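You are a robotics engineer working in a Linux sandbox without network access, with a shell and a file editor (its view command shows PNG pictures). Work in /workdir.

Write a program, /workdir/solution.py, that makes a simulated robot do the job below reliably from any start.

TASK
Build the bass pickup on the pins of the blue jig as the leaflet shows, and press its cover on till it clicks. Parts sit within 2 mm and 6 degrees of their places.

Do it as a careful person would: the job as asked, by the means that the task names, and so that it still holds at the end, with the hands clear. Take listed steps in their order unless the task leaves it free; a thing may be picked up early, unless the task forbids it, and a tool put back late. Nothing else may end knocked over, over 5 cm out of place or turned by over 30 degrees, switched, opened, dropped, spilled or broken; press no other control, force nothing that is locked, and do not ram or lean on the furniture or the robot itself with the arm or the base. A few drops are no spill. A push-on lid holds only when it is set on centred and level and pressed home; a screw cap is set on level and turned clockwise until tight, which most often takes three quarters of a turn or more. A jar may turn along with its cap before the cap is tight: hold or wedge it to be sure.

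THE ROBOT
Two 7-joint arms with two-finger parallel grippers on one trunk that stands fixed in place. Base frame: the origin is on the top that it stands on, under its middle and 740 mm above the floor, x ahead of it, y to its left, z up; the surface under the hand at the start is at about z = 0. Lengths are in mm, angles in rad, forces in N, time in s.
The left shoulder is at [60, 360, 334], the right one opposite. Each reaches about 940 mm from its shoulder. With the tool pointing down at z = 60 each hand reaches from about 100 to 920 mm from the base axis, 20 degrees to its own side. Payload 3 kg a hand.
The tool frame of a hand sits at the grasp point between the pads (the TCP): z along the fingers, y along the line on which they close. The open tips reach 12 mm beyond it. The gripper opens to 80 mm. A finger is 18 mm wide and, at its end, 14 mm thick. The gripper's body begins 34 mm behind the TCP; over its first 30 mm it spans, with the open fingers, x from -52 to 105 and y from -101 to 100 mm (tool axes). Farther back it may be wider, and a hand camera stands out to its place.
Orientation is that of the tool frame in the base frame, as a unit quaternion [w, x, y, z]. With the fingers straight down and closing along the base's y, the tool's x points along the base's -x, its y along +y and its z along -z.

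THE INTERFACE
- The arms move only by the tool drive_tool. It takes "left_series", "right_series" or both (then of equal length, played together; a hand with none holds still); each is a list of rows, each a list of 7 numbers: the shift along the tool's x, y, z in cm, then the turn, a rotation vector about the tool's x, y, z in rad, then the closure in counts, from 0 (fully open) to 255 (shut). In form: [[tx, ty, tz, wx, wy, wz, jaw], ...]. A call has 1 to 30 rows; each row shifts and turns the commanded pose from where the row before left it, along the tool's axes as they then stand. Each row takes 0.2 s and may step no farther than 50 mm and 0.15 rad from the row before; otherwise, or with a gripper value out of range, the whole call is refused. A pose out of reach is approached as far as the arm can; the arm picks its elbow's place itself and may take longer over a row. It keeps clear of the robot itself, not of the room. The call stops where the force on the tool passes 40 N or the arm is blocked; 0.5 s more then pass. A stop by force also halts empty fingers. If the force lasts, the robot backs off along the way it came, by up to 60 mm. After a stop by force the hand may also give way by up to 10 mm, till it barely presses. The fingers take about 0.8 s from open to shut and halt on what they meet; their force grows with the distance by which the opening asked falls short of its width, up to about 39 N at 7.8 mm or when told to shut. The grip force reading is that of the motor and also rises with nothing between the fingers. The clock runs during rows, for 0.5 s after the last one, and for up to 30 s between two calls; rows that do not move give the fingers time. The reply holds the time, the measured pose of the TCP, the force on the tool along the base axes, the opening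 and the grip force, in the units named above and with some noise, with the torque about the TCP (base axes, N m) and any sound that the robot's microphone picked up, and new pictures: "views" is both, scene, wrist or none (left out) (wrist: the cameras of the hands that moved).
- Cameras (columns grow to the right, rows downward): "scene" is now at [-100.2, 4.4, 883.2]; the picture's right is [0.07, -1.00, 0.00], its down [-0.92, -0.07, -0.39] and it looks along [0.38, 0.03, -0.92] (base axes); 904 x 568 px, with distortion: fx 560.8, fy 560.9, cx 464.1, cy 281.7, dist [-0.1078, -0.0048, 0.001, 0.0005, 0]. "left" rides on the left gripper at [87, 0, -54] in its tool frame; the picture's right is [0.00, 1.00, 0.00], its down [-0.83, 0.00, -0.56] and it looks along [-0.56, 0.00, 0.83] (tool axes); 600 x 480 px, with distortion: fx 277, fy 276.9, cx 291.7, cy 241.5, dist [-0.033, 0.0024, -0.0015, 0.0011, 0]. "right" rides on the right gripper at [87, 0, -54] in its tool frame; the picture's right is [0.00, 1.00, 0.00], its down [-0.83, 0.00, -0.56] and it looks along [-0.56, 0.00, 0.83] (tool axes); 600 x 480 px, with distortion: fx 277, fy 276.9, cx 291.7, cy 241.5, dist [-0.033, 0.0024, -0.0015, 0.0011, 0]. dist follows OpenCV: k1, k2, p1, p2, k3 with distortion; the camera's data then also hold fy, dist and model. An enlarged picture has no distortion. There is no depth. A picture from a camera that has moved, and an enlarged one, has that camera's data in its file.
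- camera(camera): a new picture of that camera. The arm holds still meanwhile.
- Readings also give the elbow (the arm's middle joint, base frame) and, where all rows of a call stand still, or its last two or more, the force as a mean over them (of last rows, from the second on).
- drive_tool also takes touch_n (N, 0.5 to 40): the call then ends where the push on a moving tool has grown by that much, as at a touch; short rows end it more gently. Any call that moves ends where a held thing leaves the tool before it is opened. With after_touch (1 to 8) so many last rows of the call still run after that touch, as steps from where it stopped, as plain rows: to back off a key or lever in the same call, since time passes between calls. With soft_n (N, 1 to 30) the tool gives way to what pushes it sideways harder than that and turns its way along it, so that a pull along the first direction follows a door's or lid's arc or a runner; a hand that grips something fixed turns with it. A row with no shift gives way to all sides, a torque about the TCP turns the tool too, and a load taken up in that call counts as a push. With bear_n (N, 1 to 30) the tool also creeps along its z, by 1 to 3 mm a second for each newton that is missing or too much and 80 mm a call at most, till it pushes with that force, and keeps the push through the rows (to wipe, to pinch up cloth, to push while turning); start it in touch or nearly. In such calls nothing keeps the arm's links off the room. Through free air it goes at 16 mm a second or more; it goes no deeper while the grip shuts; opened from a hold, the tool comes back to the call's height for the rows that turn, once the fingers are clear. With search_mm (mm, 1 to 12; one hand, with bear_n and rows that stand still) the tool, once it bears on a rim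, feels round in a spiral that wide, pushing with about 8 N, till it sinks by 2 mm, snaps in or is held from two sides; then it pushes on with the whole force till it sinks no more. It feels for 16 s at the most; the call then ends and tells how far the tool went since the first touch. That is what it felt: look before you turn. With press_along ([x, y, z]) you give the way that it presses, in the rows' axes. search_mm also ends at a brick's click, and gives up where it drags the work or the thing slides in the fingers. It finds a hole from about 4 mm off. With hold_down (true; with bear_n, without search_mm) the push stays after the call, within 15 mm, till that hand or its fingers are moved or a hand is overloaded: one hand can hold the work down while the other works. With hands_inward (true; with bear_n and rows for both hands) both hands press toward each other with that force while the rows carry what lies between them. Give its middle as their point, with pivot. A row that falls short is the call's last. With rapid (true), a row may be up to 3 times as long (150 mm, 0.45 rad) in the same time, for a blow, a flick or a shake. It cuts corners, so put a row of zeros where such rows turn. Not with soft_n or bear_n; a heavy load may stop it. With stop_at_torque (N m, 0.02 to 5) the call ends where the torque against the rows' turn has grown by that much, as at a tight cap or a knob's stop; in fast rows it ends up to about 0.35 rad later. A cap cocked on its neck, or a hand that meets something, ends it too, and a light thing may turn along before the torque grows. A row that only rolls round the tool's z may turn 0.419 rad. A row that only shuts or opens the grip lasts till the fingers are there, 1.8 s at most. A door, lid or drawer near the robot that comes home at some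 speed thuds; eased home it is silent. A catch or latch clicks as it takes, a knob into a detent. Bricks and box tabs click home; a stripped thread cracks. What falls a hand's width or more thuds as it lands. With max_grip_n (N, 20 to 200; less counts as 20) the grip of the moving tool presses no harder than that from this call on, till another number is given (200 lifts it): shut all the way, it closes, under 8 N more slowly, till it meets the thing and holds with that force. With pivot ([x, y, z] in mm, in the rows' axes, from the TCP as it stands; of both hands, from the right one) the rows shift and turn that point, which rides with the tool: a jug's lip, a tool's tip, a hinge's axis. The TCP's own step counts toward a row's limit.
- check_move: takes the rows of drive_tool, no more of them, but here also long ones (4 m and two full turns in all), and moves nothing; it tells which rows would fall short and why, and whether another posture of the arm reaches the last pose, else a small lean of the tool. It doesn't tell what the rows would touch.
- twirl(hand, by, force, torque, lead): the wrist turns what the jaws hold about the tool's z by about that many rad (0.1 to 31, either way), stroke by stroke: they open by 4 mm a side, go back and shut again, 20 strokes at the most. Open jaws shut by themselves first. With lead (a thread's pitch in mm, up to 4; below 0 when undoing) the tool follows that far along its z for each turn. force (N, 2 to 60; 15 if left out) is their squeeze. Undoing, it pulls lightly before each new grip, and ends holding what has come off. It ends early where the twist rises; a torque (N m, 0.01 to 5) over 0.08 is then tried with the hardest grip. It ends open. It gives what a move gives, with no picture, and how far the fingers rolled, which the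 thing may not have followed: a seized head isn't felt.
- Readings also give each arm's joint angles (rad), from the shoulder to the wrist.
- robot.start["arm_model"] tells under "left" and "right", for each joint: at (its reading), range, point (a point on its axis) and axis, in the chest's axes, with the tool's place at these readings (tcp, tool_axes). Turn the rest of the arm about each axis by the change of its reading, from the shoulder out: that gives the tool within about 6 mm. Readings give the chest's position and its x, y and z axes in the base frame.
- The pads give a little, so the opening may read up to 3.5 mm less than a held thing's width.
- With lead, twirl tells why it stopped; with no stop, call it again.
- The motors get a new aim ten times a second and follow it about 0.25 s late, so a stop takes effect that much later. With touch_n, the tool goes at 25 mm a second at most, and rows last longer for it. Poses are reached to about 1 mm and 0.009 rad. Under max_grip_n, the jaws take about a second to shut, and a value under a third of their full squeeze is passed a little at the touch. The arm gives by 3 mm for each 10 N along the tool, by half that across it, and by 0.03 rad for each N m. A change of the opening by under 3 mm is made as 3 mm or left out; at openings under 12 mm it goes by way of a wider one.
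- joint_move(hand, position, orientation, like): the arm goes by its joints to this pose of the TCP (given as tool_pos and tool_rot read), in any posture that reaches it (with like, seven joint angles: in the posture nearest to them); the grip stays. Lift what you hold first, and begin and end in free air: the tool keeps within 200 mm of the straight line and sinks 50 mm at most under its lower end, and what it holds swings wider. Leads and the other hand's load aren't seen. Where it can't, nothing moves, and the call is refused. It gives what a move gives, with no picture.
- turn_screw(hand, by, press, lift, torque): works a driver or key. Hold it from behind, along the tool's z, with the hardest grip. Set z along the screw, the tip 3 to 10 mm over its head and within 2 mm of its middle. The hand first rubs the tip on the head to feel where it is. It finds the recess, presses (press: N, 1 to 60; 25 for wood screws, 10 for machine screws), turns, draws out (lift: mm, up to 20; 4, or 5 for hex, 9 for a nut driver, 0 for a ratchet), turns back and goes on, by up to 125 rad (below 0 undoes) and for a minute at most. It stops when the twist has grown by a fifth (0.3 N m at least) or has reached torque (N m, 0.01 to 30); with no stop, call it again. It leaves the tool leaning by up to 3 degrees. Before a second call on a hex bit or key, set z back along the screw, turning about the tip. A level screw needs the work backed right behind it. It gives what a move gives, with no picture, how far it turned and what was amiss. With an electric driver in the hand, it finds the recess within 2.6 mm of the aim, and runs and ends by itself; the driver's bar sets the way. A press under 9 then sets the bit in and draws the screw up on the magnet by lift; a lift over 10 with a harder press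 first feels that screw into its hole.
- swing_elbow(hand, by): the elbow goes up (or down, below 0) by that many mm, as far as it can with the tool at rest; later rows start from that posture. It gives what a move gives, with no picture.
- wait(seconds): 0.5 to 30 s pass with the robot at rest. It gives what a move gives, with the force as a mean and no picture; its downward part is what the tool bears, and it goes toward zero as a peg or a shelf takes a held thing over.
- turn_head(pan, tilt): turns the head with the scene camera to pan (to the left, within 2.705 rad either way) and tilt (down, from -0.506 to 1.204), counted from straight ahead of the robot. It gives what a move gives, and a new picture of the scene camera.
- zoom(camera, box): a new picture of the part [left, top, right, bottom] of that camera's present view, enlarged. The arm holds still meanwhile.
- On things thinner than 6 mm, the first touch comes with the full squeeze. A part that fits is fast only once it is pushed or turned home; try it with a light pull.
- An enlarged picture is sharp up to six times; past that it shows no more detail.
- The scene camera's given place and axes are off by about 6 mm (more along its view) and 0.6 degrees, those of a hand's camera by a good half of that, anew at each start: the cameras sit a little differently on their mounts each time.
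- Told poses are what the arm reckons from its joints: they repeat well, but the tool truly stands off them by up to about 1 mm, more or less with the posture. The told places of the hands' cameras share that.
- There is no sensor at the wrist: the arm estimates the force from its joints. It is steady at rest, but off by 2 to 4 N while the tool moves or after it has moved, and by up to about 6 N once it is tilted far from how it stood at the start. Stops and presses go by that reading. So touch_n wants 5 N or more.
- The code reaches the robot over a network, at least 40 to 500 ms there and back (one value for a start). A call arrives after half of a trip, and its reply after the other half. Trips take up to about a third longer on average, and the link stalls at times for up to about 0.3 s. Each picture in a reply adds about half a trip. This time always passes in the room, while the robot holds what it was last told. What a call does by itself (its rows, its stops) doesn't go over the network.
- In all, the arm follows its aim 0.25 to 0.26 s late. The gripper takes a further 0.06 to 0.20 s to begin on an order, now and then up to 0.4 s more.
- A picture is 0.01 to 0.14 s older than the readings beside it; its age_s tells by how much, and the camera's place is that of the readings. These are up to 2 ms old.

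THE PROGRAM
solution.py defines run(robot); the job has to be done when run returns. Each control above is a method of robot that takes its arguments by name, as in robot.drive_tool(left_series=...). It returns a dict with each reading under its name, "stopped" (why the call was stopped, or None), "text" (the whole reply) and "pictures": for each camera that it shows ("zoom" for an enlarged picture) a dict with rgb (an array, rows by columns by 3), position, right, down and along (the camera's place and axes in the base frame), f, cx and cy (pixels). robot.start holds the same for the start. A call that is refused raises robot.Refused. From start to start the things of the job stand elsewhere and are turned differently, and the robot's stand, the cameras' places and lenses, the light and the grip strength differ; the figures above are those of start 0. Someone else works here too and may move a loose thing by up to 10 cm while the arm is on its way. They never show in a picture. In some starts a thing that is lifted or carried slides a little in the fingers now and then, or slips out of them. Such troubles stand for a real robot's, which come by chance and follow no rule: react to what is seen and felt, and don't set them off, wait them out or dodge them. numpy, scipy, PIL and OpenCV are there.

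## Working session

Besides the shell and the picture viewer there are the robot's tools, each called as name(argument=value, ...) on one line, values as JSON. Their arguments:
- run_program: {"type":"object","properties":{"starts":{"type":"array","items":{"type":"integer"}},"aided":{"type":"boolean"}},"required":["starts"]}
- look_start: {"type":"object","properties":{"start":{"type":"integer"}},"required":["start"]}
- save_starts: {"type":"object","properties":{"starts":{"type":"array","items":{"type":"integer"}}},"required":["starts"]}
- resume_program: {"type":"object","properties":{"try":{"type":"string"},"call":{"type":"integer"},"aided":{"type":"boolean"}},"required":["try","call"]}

Start 0 reads:
time: 0.0
left_tool_pos: [532.7, 172.5, 305.2]
left_tool_rot: [0.001, -0.001, 1.0, 0.0]
left_force: [0.0, 0.0, 0.0]
left_ft_torque: [0.0, 0.0, 0.0]
left_gripper_width: 80.2
left_finger_force: 0.0
left_joint angles: [0.271, -0.087, 0.105, 2.244, 0.01, 0.983, 0.372]
left_elbow: [110.0, 337.0, 655.9]
right_tool_pos: [596.4, -295.1, 281.0]
right_tool_rot: [0.0, -0.001, 1.0, 0.0]
right_force: [0.0, 0.0, 0.0]
right_ft_torque: [0.0, 0.0, 0.0]
right_gripper_width: 80.2
right_finger_force: 0.0
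right_joint angles: [0.075, 0.033, 0.045, 2.166, -0.002, 0.942, 0.12]
right_elbow: [152.9, -349.2, 647.0]
chest position: [-0.0, -0.1, 334.0]
chest axes: [[1.0, 0.0004, 0.0], [-0.0004, 1.0, 0.0], [0.0, 0.0, 1.0]]
head pan, tilt: [0.075, 1.175]
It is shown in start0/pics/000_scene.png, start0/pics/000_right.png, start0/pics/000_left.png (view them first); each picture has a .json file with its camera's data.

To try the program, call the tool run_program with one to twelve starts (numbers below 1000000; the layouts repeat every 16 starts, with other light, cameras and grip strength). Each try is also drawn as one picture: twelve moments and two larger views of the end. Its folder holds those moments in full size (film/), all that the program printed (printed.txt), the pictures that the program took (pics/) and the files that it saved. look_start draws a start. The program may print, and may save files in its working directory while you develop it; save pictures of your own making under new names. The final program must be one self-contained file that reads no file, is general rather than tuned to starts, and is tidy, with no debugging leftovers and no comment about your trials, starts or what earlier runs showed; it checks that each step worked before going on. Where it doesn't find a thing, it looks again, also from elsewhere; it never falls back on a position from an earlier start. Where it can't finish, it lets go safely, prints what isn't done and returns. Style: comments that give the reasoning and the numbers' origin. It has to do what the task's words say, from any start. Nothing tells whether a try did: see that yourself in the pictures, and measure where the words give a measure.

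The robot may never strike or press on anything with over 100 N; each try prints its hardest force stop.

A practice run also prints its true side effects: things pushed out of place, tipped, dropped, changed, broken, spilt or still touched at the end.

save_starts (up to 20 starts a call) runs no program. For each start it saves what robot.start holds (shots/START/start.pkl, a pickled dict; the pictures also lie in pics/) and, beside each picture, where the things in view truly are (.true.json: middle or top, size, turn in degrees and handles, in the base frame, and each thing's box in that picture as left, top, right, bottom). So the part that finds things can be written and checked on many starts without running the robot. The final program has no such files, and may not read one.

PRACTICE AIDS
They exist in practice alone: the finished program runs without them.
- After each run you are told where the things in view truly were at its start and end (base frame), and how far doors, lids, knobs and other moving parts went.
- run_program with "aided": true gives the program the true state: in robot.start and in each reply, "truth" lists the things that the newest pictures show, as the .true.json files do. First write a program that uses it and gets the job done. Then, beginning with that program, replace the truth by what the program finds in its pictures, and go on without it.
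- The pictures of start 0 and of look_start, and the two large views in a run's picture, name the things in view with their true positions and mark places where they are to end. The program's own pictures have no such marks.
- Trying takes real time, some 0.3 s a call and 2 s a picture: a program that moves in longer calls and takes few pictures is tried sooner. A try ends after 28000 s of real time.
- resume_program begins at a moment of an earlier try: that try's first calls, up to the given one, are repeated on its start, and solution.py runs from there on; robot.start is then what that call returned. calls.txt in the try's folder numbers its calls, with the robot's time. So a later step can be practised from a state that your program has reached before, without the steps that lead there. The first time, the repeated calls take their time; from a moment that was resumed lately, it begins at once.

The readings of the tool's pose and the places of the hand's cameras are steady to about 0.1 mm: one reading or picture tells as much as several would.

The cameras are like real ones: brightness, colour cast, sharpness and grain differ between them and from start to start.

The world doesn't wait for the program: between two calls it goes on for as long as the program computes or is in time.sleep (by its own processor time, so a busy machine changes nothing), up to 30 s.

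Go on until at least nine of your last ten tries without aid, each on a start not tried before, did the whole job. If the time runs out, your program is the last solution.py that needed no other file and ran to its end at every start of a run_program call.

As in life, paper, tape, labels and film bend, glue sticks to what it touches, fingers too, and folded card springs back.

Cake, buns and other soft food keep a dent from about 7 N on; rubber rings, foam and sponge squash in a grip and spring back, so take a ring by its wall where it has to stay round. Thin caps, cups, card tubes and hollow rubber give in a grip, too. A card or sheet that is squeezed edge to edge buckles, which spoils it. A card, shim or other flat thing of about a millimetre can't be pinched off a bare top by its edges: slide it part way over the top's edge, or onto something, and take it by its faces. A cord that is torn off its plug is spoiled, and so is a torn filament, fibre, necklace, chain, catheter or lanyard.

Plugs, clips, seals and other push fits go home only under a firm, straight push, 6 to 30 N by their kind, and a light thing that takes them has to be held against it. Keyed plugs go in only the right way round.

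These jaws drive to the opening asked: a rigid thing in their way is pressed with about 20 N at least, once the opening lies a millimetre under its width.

```bash
cd /workdir; ls -laR . | head -50; cat start0/pics/*.json; nproc; free -g; python3 -c "import cv2, scipy, numpy; print(cv2.__version__, scipy.__version__, numpy.__version__)"
```

```text
.:
total 16
drwxr-xr-x  4 agent agent 4096 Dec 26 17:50 .
drwxr-xr-x 22 root  root  4096 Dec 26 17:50 ..
drwxr-xr-x  2 agent agent 4096 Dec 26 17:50 pics
drwxr-xr-x  3 agent agent 4096 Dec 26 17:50 start0

./pics:
total 8
drwxr-xr-x 2 agent agent 4096 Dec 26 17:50 .
drwxr-xr-x 4 agent agent 4096 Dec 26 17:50 ..

./start0:
total 12
drwxr-xr-x 3 agent agent 4096 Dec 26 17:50 .
drwxr-xr-x 4 agent agent 4096 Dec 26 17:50 ..
drwxr-xr-x 2 agent agent 4096 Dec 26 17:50 pics

./start0/pics:
total 1312
drwxr-xr-x 2 agent agent   4096 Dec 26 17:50 .
drwxr-xr-x 3 agent agent   4096 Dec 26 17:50 ..
-rw-r--r-- 1 agent agent    271 Jan  1  1970 000_left.json
-rw-r--r-- 1 agent agent 341995 Jan  1  1970 000_left.png
-rw-r--r-- 1 agent agent    272 Jan  1  1970 000_right.json
-rw-r--r-- 1 agent agent 364168 Jan  1  1970 000_right.png
-rw-r--r-- 1 agent agent    272 Jan  1  1970 000_scene.json
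-rw-r--r-- 1 agent agent 614316 Jan  1  1970 000_scene.png
{"position": [446.4, 172.1, 358.6], "right": [-0.0025, 1.0, -0.0011], "down": [0.8264, 0.0027, 0.5631], "along": [0.5631, 0.0005, -0.8264], "f": 277.0, "cx": 291.7, "cy": 241.5, "fy": 276.9, "dist": [-0.033, 0.0024, -0.0015, 0.0011, 0], "model": "radial", "age_s": 0.113}{"position": [510.2, -295.6, 334.6], "right": [-0.0016, 1.0, -0.0006], "down": [0.8272, 0.0017, 0.5619], "along": [0.5619, 0.0004, -0.8272], "f": 277.0, "cx": 291.7, "cy": 241.5, "fy": 276.9, "dist": [-0.033, 0.0024, -0.0015, 0.0011, 0], "model": "radial", "age_s": 0.132}{"position": [-100.2, 4.4, 883.2], "right": [0.0749, -0.9972, 0.0], "down": [-0.9201, -0.0691, -0.3855], "along": [0.3844, 0.0289, -0.9227], "f": 560.8, "cx": 464.1, "cy": 281.7, "fy": 560.9, "dist": [-0.1078, -0.0048, 0.001, 0.0005, 0], "model": "radial", "age_s": 0.142}2
               total        used        free      shared  buff/cache   available
Mem:               3           0           3           0           0           3
Swap:              0           0           0
4.12.0 1.16.1 2.3.5
```

View /workdir/start0/pics/000_scene.png

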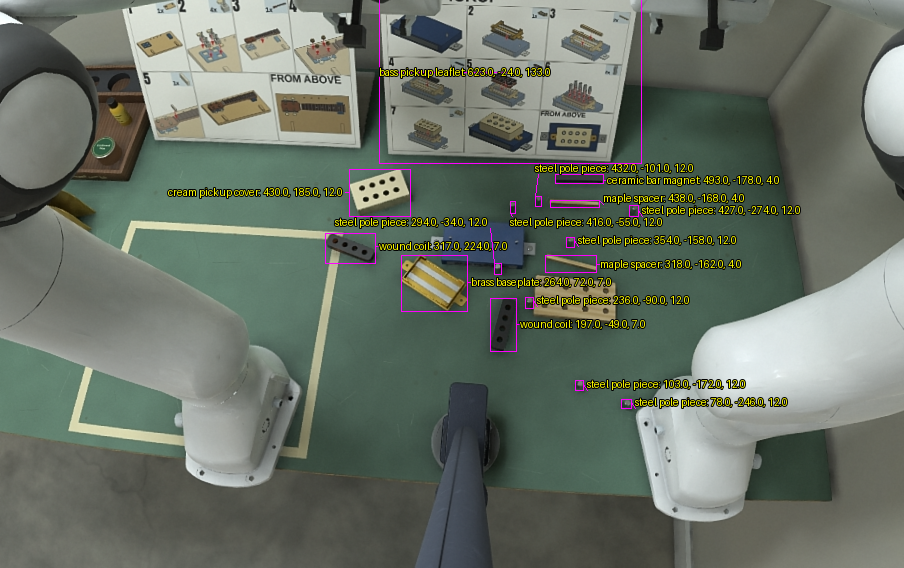

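View /workdir/start0/pics/000_right.png

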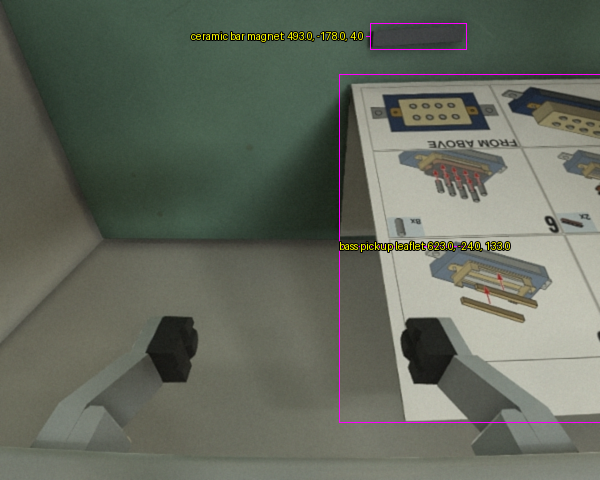

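View /workdir/start0/pics/000_left.png

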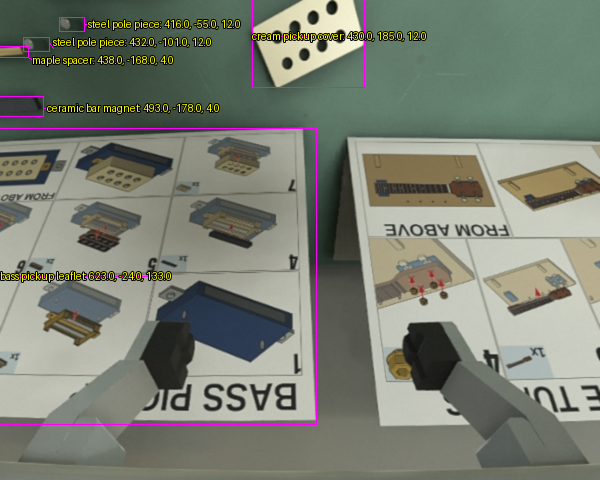

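save_starts(starts=[0,1,2,3,4,5,6,7,8,9,10,11,12,13,14,15])

```text
shots/0: start.pkl, pics/000_scene.true.json, pics/000_right.true.json, pics/000_left.true.json
shots/1: start.pkl, pics/000_scene.true.json, pics/000_right.true.json, pics/000_left.true.json
shots/2: start.pkl, pics/000_scene.true.json, pics/000_right.true.json, pics/000_left.true.json
shots/3: start.pkl, pics/000_scene.true.json, pics/000_right.true.json, pics/000_left.true.json
shots/4: start.pkl, pics/000_scene.true.json, pics/000_right.true.json, pics/000_left.true.json
shots/5: start.pkl, pics/000_scene.true.json, pics/000_right.true.json, pics/000_left.true.json
shots/6: start.pkl, pics/000_scene.true.json, pics/000_right.true.json, pics/000_left.true.json
shots/7: start.pkl, pics/000_scene.true.json, pics/000_right.true.json, pics/000_left.true.json
shots/8: start.pkl, pics/000_scene.true.json, pics/000_right.true.json, pics/000_left.true.json
shots/9: start.pkl, pics/000_scene.true.json, pics/000_right.true.json, pics/000_left.true.json
shots/10: start.pkl, pics/000_scene.true.json, pics/000_right.true.json, pics/000_left.true.json
shots/11: start.pkl, pics/000_scene.true.json, pics/000_right.true.json, pics/000_left.true.json
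shots/12: start.pkl, pics/000_scene.true.json, pics/000_right.true.json, pics/000_left.true.json
shots/13: start.pkl, pics/000_scene.true.json, pics/000_right.true.json, pics/000_left.true.json
shots/14: start.pkl, pics/000_scene.true.json, pics/000_right.true.json, pics/000_left.true.json
shots/15: start.pkl, pics/000_scene.true.json, pics/000_right.true.json, pics/000_left.true.json
```

```bash
cd /workdir; ls shots/0 shots/0/pics; cat shots/0/pics/000_scene.true.json; python3 -c "
import pickle
d=pickle.load(open('shots/0/start.pkl','rb'))
for k,v in d.items():
    if k=='pictures':
        for c,p in v.items(): print(c,{kk:(vv.shape if kk=='rgb' else vv) for kk,vv in p.items()})
    else: print(k,':',v)
"
```

```text
shots/0:
pics
start.pkl

shots/0/pics:
000_left.json
000_left.png
000_left.true.json
000_right.json
000_right.png
000_right.true.json
000_scene.json
000_scene.png
000_scene.true.json
{"time_s": 0.0, "things": [{"name": "brass baseplate", "centre": [264.0, 72.0, 7.0], "size": [129.0, 57.0, 14.0], "yaw": 60.0, "tilt": 0, "foot_top_z": [0.0, 15.0], "box": [401, 255, 467, 311]}, {"name": "ceramic bar magnet", "centre": [493.0, -178.0, 4.0], "size": [88.0, 13.0, 8.0], "yaw": -86.0, "tilt": 0, "foot_top_z": [0.0, 8.0], "box": [555, 174, 603, 183]}, {"name": "maple spacer", "centre": [318.0, -162.0, 4.0], "size": [88.0, 7.0, 8.0], "yaw": -101.0, "tilt": 0, "foot_top_z": [0.0, 8.0], "box": [545, 255, 596, 272]}, {"name": "wound coil", "centre": [197.0, -49.0, 7.0], "size": [88.0, 24.0, 13.0], "yaw": 169.0, "tilt": 0, "foot_top_z": [0.0, 13.0], "box": [490, 298, 516, 351]}, {"name": "maple spacer", "centre": [438.0, -168.0, 4.0], "size": [88.0, 7.0, 8.0], "yaw": -89.0, "tilt": 0, "foot_top_z": [0.0, 8.0], "box": [550, 200, 599, 207]}, {"name": "wound coil", "centre":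 [317.0, 224.0, 7.0], "size": [88.0, 24.0, 13.0], "yaw": -108.0, "tilt": 0, "foot_top_z": [0.0, 13.0], "box": [325, 233, 375, 263]}, {"name": "steel pole piece", "centre": [236.0, -90.0, 12.0], "size": [10.0, 10.0, 24.0], "yaw": 108.0, "tilt": 0, "foot_top_z": [0.0, 24.0], "box": [525, 297, 533, 308]}, {"name": "steel pole piece", "centre": [416.0, -55.0, 12.0], "size": [10.0, 10.0, 24.0], "yaw": 31.0, "tilt": 0, "foot_top_z": [0.0, 24.0], "box": [510, 201, 515, 213]}, {"name": "steel pole piece", "centre": [78.0, -246.0, 12.0], "size": [10.0, 10.0, 24.0], "yaw": -119.0, "tilt": 0, "foot_top_z": [0.0, 24.0], "box": [621, 399, 631, 408]}, {"name": "steel pole piece", "centre": [432.0, -101.0, 12.0], "size": [10.0, 10.0, 24.0], "yaw": -77.0, "tilt": 0, "foot_top_z": [0.0, 24.0], "box": [535, 196, 541, 206]}, {"name": "steel pole piece", "centre": [103.0, -172.0, 12.0], "size": [10.0, 10.0, 24.0], "yaw": 13.0, "tilt": 0, "foot_top_z": [0.0, 24.0], "box": [575, 380, 583, 390]}, {"name": "steel pole piece", "centre": [354.0, -158.0, 12.0], "size": [10.0, 10.0, 24.0], "yaw": -111.0, "tilt": 0, "foot_top_z": [0.0, 24.0], "box": [566, 237, 574, 247]}, {"name": "steel pole piece", "centre": [294.0, -34.0, 12.0], "size": [10.0, 10.0, 24.0], "yaw": 142.0, "tilt": 0, "foot_top_z": [0.0, 24.0], "box": [494, 263, 501, 274]}, {"name": "steel pole piece", "centre": [427.0, -274.0, 12.0], "size": [10.0, 10.0, 24.0], "yaw": -46.0, "tilt": 0, "foot_top_z": [0.0, 24.0], "box": [629, 205, 638, 216]}, {"name": "cream pickup cover", "centre": [430.0, 185.0, 12.0], "size": [97.0, 57.0, 24.0], "yaw": -66.0, "tilt": 0, "foot_top_z": [0.0, 24.0], "box": [349, 169, 410, 216]}, {"name": "bass pickup leaflet", "centre": [623.0, -24.0, 133.0], "size": [420.0, 193.0, 265.0], "yaw": -88.0, "tilt": 0, "foot_top_z":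 [0.0, 265.0], "box": [379, -15, 641, 163]}]}stopped : None
text : time: 0.0
left_tool_pos: [532.7, 172.5, 305.2]
left_tool_rot: [0.001, -0.001, 1.0, 0.0]
left_force: [0.0, 0.0, 0.0]
left_ft_torque: [0.0, 0.0, 0.0]
left_gripper_width: 80.2
left_finger_force: 0.0
left_joint angles: [0.271, -0.087, 0.105, 2.244, 0.01, 0.983, 0.372]
left_elbow: [110.0, 337.0, 655.9]
right_tool_pos: [596.4, -295.1, 281.0]
right_tool_rot: [0.0, -0.001, 1.0, 0.0]
right_force: [0.0, 0.0, 0.0]
right_ft_torque: [0.0, 0.0, 0.0]
right_gripper_width: 80.2
right_finger_force: 0.0
right_joint angles: [0.075, 0.033, 0.045, 2.166, -0.002, 0.942, 0.12]
right_elbow: [152.9, -349.2, 647.0]
chest position: [-0.0, -0.1, 334.0]
chest axes: [[1.0, 0.0004, 0.0], [-0.0004, 1.0, 0.0], [0.0, 0.0, 1.0]]
head pan, tilt: [0.075, 1.175]
time : 0.0
left_tool_pos : [532.7, 172.5, 305.2]
left_tool_rot : [0.001, -0.001, 1.0, 0.0]
left_force : [0.0, 0.0, 0.0]
left_ft_torque : [0.0, 0.0, 0.0]
left_gripper_width : 80.2
left_finger_force : 0.0
left_joint angles : [0.271, -0.087, 0.105, 2.244, 0.01, 0.983, 0.372]
left_elbow : [110.0, 337.0, 655.9]
right_tool_pos : [596.4, -295.1, 281.0]
right_tool_rot : [0.0, -0.001, 1.0, 0.0]
right_force : [0.0, 0.0, 0.0]
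right_ft_torque : [0.0, 0.0, 0.0]
right_gripper_width : 80.2
right_finger_force : 0.0
right_joint angles : [0.075, 0.033, 0.045, 2.166, -0.002, 0.942, 0.12]
right_elbow : [152.9, -349.2, 647.0]
chest position : [-0.0, -0.1, 334.0]
chest axes : [[1.0, 0.0004, 0.0], [-0.0004, 1.0, 0.0], [0.0, 0.0, 1.0]]
head pan, tilt : [0.075, 1.175]
scene {'position': array([-100.2,    4.4,  883.2]), 'right': array([ 0.0749, -0.9972,  0.    ]), 'down': array([-0.9201, -0.0691, -0.3855]), 'along': array([ 0.3844,  0.0289, -0.9227]), 'f': 560.8, 'cx': 464.1, 'cy': 281.7, 'fy': 560.9, 'dist': array([-0.1078, -0.0048,  0.001 ,  0.0005,  0.    ]), 'model': 'radial', 'age_s': 0.142, 'rgb': (568, 904, 3)}
right {'position': array([ 510.2, -295.6,  334.6]), 'right': array([-1.6e-03,  1.0e+00, -6.0e-04]), 'down': array([0.8272, 0.0017, 0.5619]), 'along': array([ 5.619e-01,  4.000e-04, -8.272e-01]), 'f': 277.0, 'cx': 291.7, 'cy': 241.5, 'fy': 276.9, 'dist': array([-0.033 ,  0.0024, -0.0015,  0.0011,  0.    ]), 'model': 'radial', 'age_s': 0.132, 'rgb': (480, 600, 3)}
left {'position': array([446.4, 172.1, 358.6]), 'right': array([-0.0025,  1.    , -0.0011]), 'down': array([0.8264, 0.0027, 0.5631]), 'along': array([ 5.631e-01,  5.000e-04, -8.264e-01]), 'f': 277.0, 'cx': 291.7, 'cy': 241.5, 'fy': 276.9, 'dist': array([-0.033 ,  0.0024, -0.0015,  0.0011,  0.    ]), 'model': 'radial', 'age_s': 0.113, 'rgb': (480, 600, 3)}
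arm_model : {'left': {'at': [0.27122, -0.08674, 0.10524, 2.2438, 0.01082, 0.98245, 0.37176], 'range': [[-2.86234, 2.86234], [-1.72788, 1.72788], [-2.86234, 2.86234], [0.10472, 3.03687], [-2.86234, 2.86234], [-0.57596, 3.12414], [-3.64774, 2.07694]], 'point': [[60.0, 360.0, 0.0], [60.0, 360.0, 0.0], [33.6, 367.3, 314.8], [110.1, 337.1, 322.0], [450.5, 204.1, 178.1], [450.5, 204.1, 178.1], [532.7, 172.3, 71.2]], 'axis': [[0.0, 0.0, -1.0], [0.2679, 0.9635, 0.0], [0.0835, -0.0232, -0.9962], [0.3672, 0.9301, 0.0091], [-0.7764, 0.3011, 0.5537], [0.3616, 0.9323, 0.0001], [-0.0015, 0.0005, 1.0]], 'slides': [False, False, False, False, False, False, False], 'tcp': [532.8, 172.2, -28.8], 'tool_axes': [[-1.0, -0.0018, -0.0015], [-0.0018, 1.0, -0.0005], [0.0015, -0.0005, -1.0]]}, 'right': {'at': [0.07575, 0.03403, 0.04468, 2.1656, -0.00175, 0.94195, 0.12043], 'range': [[-2.86234, 2.86234], [-1.72788, 1.72788], [-2.86234, 2.86234], [0.10472, 3.03687], [-2.86234, 2.86234], [-0.57596, 3.12414], [-3.64774, 2.07694]], 'point': [[60.0, -360.0, 0.0], [60.0, -360.0, 0.0], [70.7, -359.2, 315.9], [152.6, -349.3, 313.1], [509.0, -305.9, 153.9], [509.0, -305.9, 153.9], [596.4, -295.2, 46.9]], 'axis': [[0.0, 0.0, 1.0], [-0.0757, 0.9971, 0.0], [0.0339, 0.0026, 0.9994], [-0.1202, 0.9928, 0.0015], [0.8028, 0.0981, -0.5881], [-0.1212, 0.9926, 0.0], [0.0001, 0.0001, -1.0]], 'slides': [False, False, False, False, False, False, False], 'tcp': [596.4, -295.2, -53.1], 'tool_axes': [[-1.0, -0.0011, -0.0001], [-0.0011, 1.0, 0.0001], [0.0001, 0.0001, -1.0]]}}
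```

```bash
cd /workdir; cat > solution.py <<'EOF'
import numpy as np
def run(robot):
    print(dir(robot))
    r=robot.zoom(camera='scene',box=[380,170,660,360])
    print(r['text'])
    print({k:v for k,v in r['pictures']['zoom'].items() if k!='rgb'}, r['pictures']['zoom']['rgb'].shape)
    r=robot.zoom(camera='scene',box=[400,215,560,315])
    r=robot.zoom(camera='scene',box=[490,240,650,340])
    r=robot.zoom(camera='scene',box=[310,160,470,270])
    # move hands out
    r=robot.drive_tool(left_series=[[2,2,0,0,0,0,0]]*6,right_series=[[2,-1,0,0,0,0,0]]*6)
    print(r['text'])
    r=robot.turn_head(pan=0,tilt=0.8)
    print(r['text'])
    r=robot.zoom(camera='scene',box=[350,170,620,400])
EOF
```

```text
(no output)
```

run_program(starts=[0], aided=true)

```text
start 0: the program ran to its end; ended at 4 s after 7 calls; force stops 0; side effects: none; picture: runs/002_start0/film.png
truly, at the start (base frame, mm): brass baseplate middle [264.0, 72.0, 7.0], turned 60.0 degrees; ceramic bar magnet middle [493.0, -178.0, 4.0], turned -86.0 degrees; maple spacer middle [318.0, -162.0, 4.0], turned -101.0 degrees; wound coil middle [197.0, -49.0, 7.0], turned 169.0 degrees; maple spacer middle [438.0, -168.0, 4.0], turned -89.0 degrees; wound coil middle [317.0, 224.0, 7.0], turned -108.0 degrees; steel pole piece middle [236.0, -90.0, 12.0], turned 108.0 degrees; steel pole piece middle [416.0, -55.0, 12.0], turned 31.0 degrees; steel pole piece middle [78.0, -246.0, 12.0], turned -119.0 degrees; steel pole piece middle [432.0, -101.0, 12.0], turned -77.0 degrees; steel pole piece middle [103.0, -172.0, 12.0], turned 13.0 degrees; steel pole piece middle [354.0, -158.0, 12.0], turned -111.0 degrees; steel pole piece middle [294.0, -34.0, 12.0], turned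 142.0 degrees; steel pole piece middle [427.0, -274.0, 12.0], turned -46.0 degrees; cream pickup cover middle [430.0, 185.0, 12.0], turned -66.0 degrees; bass pickup leaflet middle [623.0, -24.0, 133.0], turned -88.0 degrees
truly, at the end (base frame, mm): brass baseplate middle [264.0, 72.0, 7.0], turned 60.0 degrees; ceramic bar magnet middle [493.0, -178.0, 4.0], turned -86.0 degrees; maple spacer middle [318.0, -162.0, 4.0], turned -101.0 degrees; wound coil middle [197.0, -49.0, 7.0], turned 169.0 degrees; maple spacer middle [438.0, -168.0, 4.0], turned -89.0 degrees; wound coil middle [317.0, 224.0, 7.0], turned -108.0 degrees; steel pole piece middle [236.0, -90.0, 12.0], turned 108.0 degrees; steel pole piece middle [416.0, -55.0, 12.0], turned 31.0 degrees; steel pole piece middle [432.0, -101.0, 12.0], turned -77.0 degrees; steel pole piece middle [354.0, -158.0, 12.0], turned -111.0 degrees; steel pole piece middle [294.0, -34.0, 12.0], turned 142.0 degrees; steel pole piece middle [427.0, -274.0, 12.0], turned -46.0 degrees; cream pickup cover middle [430.0, 185.0, 12.0], turned -66.0 degrees; ukulele neck leaflet middle [627.0, 448.0, 133.0], turned -90.0 degrees; pole block middle [249.0, -167.0, 7.0], turned -92.0 degrees; bass pickup leaflet middle [623.0, -24.0, 133.0], turned -88.0 degrees
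['Refused', '__class__', '__delattr__', '__dict__', '__dir__', '__doc__', '__eq__', '__firstlineno__', '__format__', '__ge__', '__getattr__', '__getattribute__', '__getstate__', '__gt__', '__hash__', '__init__', '__init_subclass__', '__le__', '__lt__', '__module__', '__ne__', '__new__', '__reduce__', '__reduce_ex__', '__repr__', '__setattr__', '__sizeof__', '__static_attributes__', '__str__', '__subclasshook__', '__weakref__', '_answer', '_n', 'start']
2.95 times; it has an f, cx and cy of its own
{'position': array([-100.2,    4.4,  883.2]), 'right': array([ 0.0744, -0.9972,  0.    ]), 'down': array([-0.9202, -0.0687, -0.3855]), 'along': array([ 0.3844,  0.0287, -0.9227]), 'f': 1655.8, 'cx': 282.6, 'cy': 336.0, 'age_s': 0.128} (571, 904, 3)
time: 2.6
left_tool_pos: [411.9, 292.7, 304.4]
left_tool_rot: [0.002, -0.001, 1.0, -0.001]
left_force: [-0.3, 0.4, 2.7]
left_ft_torque: [0.01, -0.02, -0.03]
left_gripper_width: 80.2
left_finger_force: 0.0
left_joint angles: [0.197, -0.565, -0.009, 2.697, -0.003, 1.007, 0.194]
left_elbow: [-38.0, 379.8, 645.0]
right_tool_pos: [476.3, -355.3, 280.3]
right_tool_rot: [0.001, -0.001, 1.0, 0.001]
right_force: [0.2, 1.7, 2.3]
right_ft_torque: [-0.14, -0.07, -0.05]
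right_gripper_width: 80.2
right_finger_force: 0.1
right_joint angles: [0.026, -0.332, -0.016, 2.569, -0.005, 0.902, 0.014]
right_elbow: [35.0, -361.8, 660.1]
left joints allow a turn about the tool's z of: [4.712, -2.793]
right joints allow a turn about the tool's z of: [2.793, -4.363]
chest position: [-0.0, -0.1, 334.0]
chest axes: [[1.0, 0.0, 0.0], [0.0, 1.0, 0.0], [0.0, 0.0, 1.0]]
head pan, tilt: [0.075, 1.175]
time: 4.0
left_tool_pos: [412.3, 292.4, 304.6]
left_tool_rot: [0.001, -0.001, 1.0, 0.0]
left_force: [-0.2, 0.4, 2.5]
left_ft_torque: [0.02, 0.0, -0.02]
left_gripper_width: 80.2
left_finger_force: 0.0
left_joint angles: [0.197, -0.562, -0.007, 2.693, -0.003, 1.011, 0.195]
left_elbow: [-36.8, 380.0, 645.0]
right_tool_pos: [476.6, -354.9, 280.2]
right_tool_rot: [0.0, -0.001, 1.0, 0.0]
right_force: [0.2, 1.6, 2.2]
right_ft_torque: [-0.13, -0.06, -0.06]
right_gripper_width: 80.2
right_finger_force: 0.1
right_joint angles: [0.026, -0.33, -0.014, 2.567, -0.005, 0.904, 0.016]
right_elbow: [35.8, -361.9, 659.9]
chest position: [-0.0, -0.1, 334.0]
chest axes: [[1.0, 0.0, 0.0], [0.0, 1.0, 0.0], [0.0, 0.0, 1.0]]
head pan, tilt: [0.0, 0.799]
```

```bash
cd /workdir; ls -R runs/002_start0; cat runs/002_start0/calls.txt
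```

```text
runs/002_start0:
calls.txt
film
film.png
pics
printed.txt
solution.py

runs/002_start0/film:
00_0s.png
01_0s.png
02_0s.png
03_4s.png
04_4s.png
05_4s.png
06_4s.png
07_4s.png
08_4s.png
09_4s.png
10_4s.png
11_4s.png

runs/002_start0/pics:
000_left.json
000_left.png
000_right.json
000_right.png
000_scene.json
000_scene.png
001_zoom.json
001_zoom.png
002_zoom.json
002_zoom.png
003_zoom.json
003_zoom.png
004_zoom.json
004_zoom.png
006_scene.json
006_scene.png
007_zoom.json
007_zoom.png
1 0.1 s zoom
2 0.3 s zoom
3 0.5 s zoom
4 0.7 s zoom
5 2.6 s drive_tool
6 4.0 s turn_head
7 4.2 s zoom
```

View /workdir/runs/002_start0/pics/007_zoom.png

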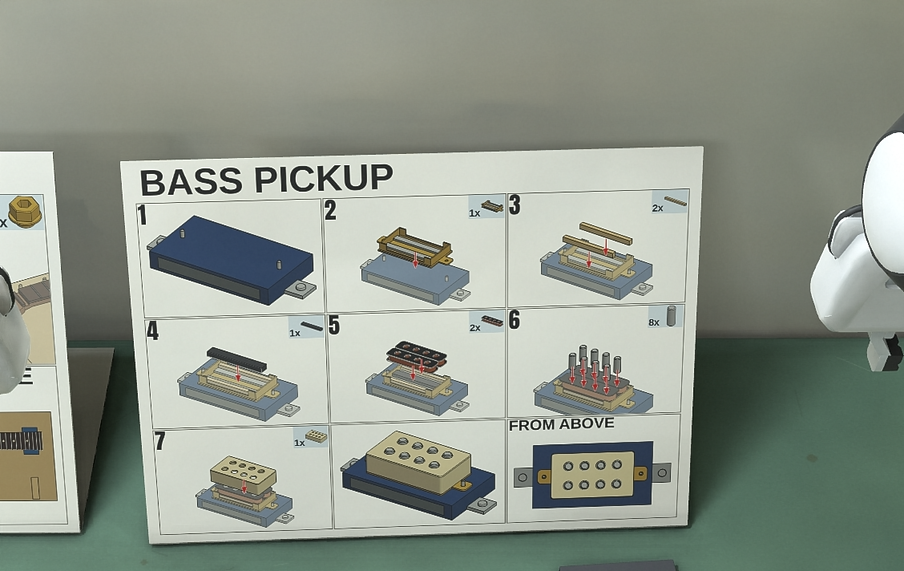

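View /workdir/runs/002_start0/pics/001_zoom.png

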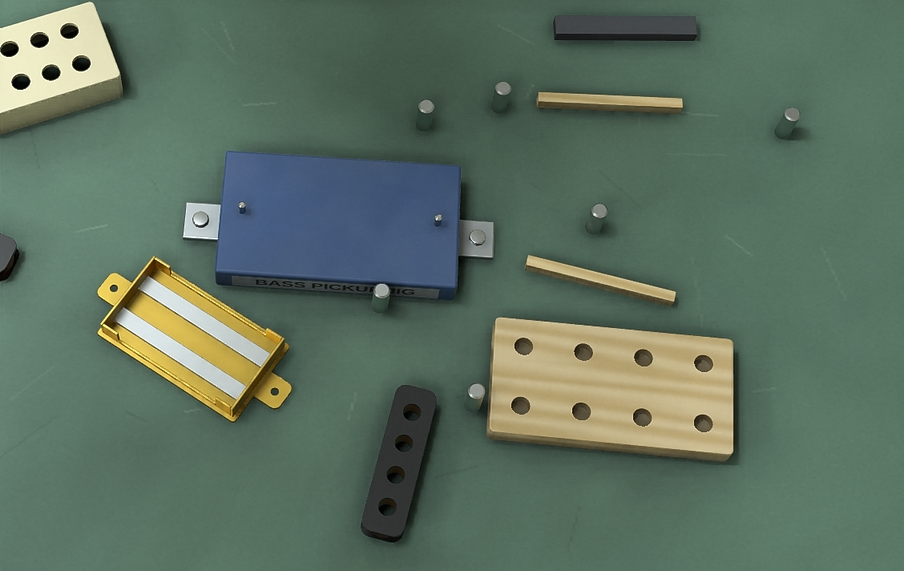

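View /workdir/runs/002_start0/pics/002_zoom.png

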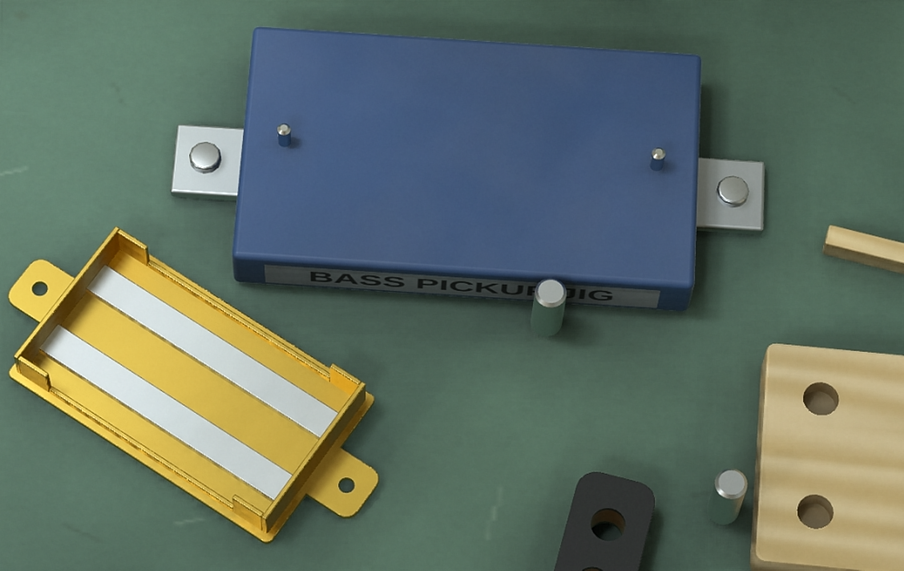

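View /workdir/runs/002_start0/film.png

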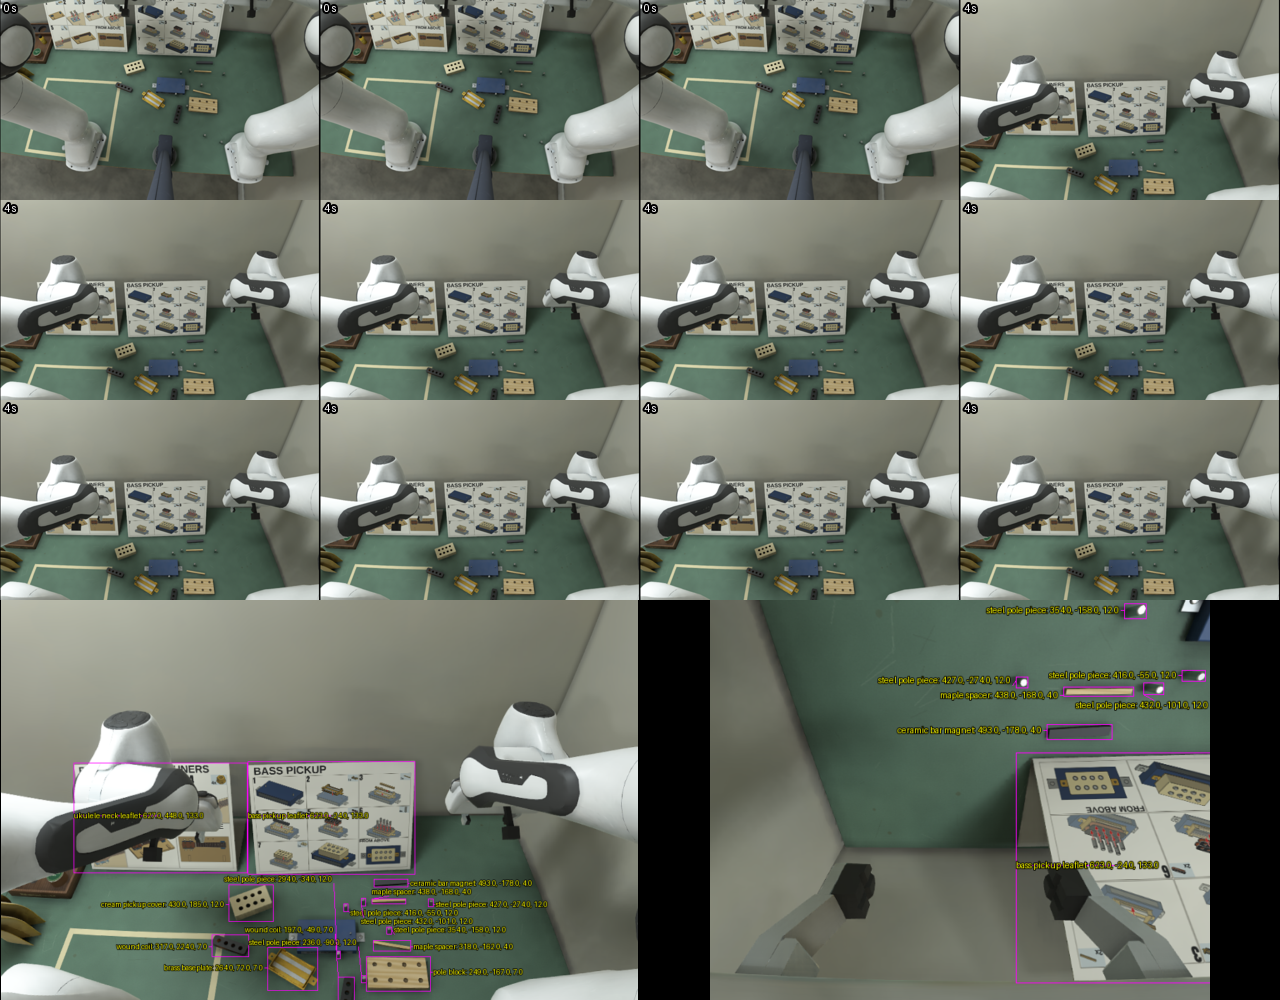

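```bash
cd /workdir; cat > solution.py <<'EOF'
import numpy as np
def run(robot):
    r=robot.drive_tool(left_series=[[2,2,0,0,0,0,0]]*6,right_series=[[2,-1,0,0,0,0,0]]*6)
    r=robot.turn_head(pan=0,tilt=0.8)
    for b in ([420,245,540,320],[470,245,590,320],[350,285,470,360],[420,285,540,360],[470,285,590,360],[350,325,470,400],[440,325,590,400]):
        r=robot.zoom(camera='scene',box=b)
EOF
python3 - <<'EOF'
import cv2, numpy as np
for g in range(4):
    ims=[cv2.imread(f'shots/{s}/pics/000_scene.png') for s in range(4*g,4*g+4)]
    for i,im in enumerate(ims): cv2.putText(im,str(4*g+i),(10,550),0,1,(0,0,255),2)
    cv2.imwrite(f'pics/m{g}.png',np.vstack([np.hstack(ims[:2]),np.hstack(ims[2:])]))
EOF
```

```text
(no output)
```

run_program(starts=[0], aided=true)

```text
start 0: the program ran to its end; ended at 5 s after 9 calls; force stops 0; side effects: none; picture: runs/003_start0/film.png
truly, at the start (base frame, mm): brass baseplate middle [264.0, 72.0, 7.0], turned 60.0 degrees; ceramic bar magnet middle [493.0, -178.0, 4.0], turned -86.0 degrees; maple spacer middle [318.0, -162.0, 4.0], turned -101.0 degrees; wound coil middle [197.0, -49.0, 7.0], turned 169.0 degrees; maple spacer middle [438.0, -168.0, 4.0], turned -89.0 degrees; wound coil middle [317.0, 224.0, 7.0], turned -108.0 degrees; steel pole piece middle [236.0, -90.0, 12.0], turned 108.0 degrees; steel pole piece middle [416.0, -55.0, 12.0], turned 31.0 degrees; steel pole piece middle [78.0, -246.0, 12.0], turned -119.0 degrees; steel pole piece middle [432.0, -101.0, 12.0], turned -77.0 degrees; steel pole piece middle [103.0, -172.0, 12.0], turned 13.0 degrees; steel pole piece middle [354.0, -158.0, 12.0], turned -111.0 degrees; steel pole piece middle [294.0, -34.0, 12.0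], turned 142.0 degrees; steel pole piece middle [427.0, -274.0, 12.0], turned -46.0 degrees; cream pickup cover middle [430.0, 185.0, 12.0], turned -66.0 degrees; bass pickup leaflet middle [623.0, -24.0, 133.0], turned -88.0 degrees
truly, at the end (base frame, mm): brass baseplate middle [264.0, 72.0, 7.0], turned 60.0 degrees; ceramic bar magnet middle [493.0, -178.0, 4.0], turned -86.0 degrees; maple spacer middle [318.0, -162.0, 4.0], turned -101.0 degrees; wound coil middle [197.0, -49.0, 7.0], turned 169.0 degrees; maple spacer middle [438.0, -168.0, 4.0], turned -89.0 degrees; wound coil middle [317.0, 224.0, 7.0], turned -108.0 degrees; steel pole piece middle [236.0, -90.0, 12.0], turned 108.0 degrees; steel pole piece middle [416.0, -55.0, 12.0], turned 31.0 degrees; steel pole piece middle [432.0, -101.0, 12.0], turned -77.0 degrees; steel pole piece middle [354.0, -158.0, 12.0], turned -111.0 degrees; steel pole piece middle [294.0, -34.0, 12.0], turned 142.0 degrees; steel pole piece middle [427.0, -274.0, 12.0], turned -46.0 degrees; cream pickup cover middle [430.0, 185.0, 12.0], turned -66.0 degrees; ukulele neck leaflet middle [627.0, 448.0, 133.0], turned -90.0 degrees; pole block middle [249.0, -167.0, 7.0], turned -92.0 degrees; bass pickup leaflet middle [623.0, -24.0, 133.0], turned -88.0 degrees
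```

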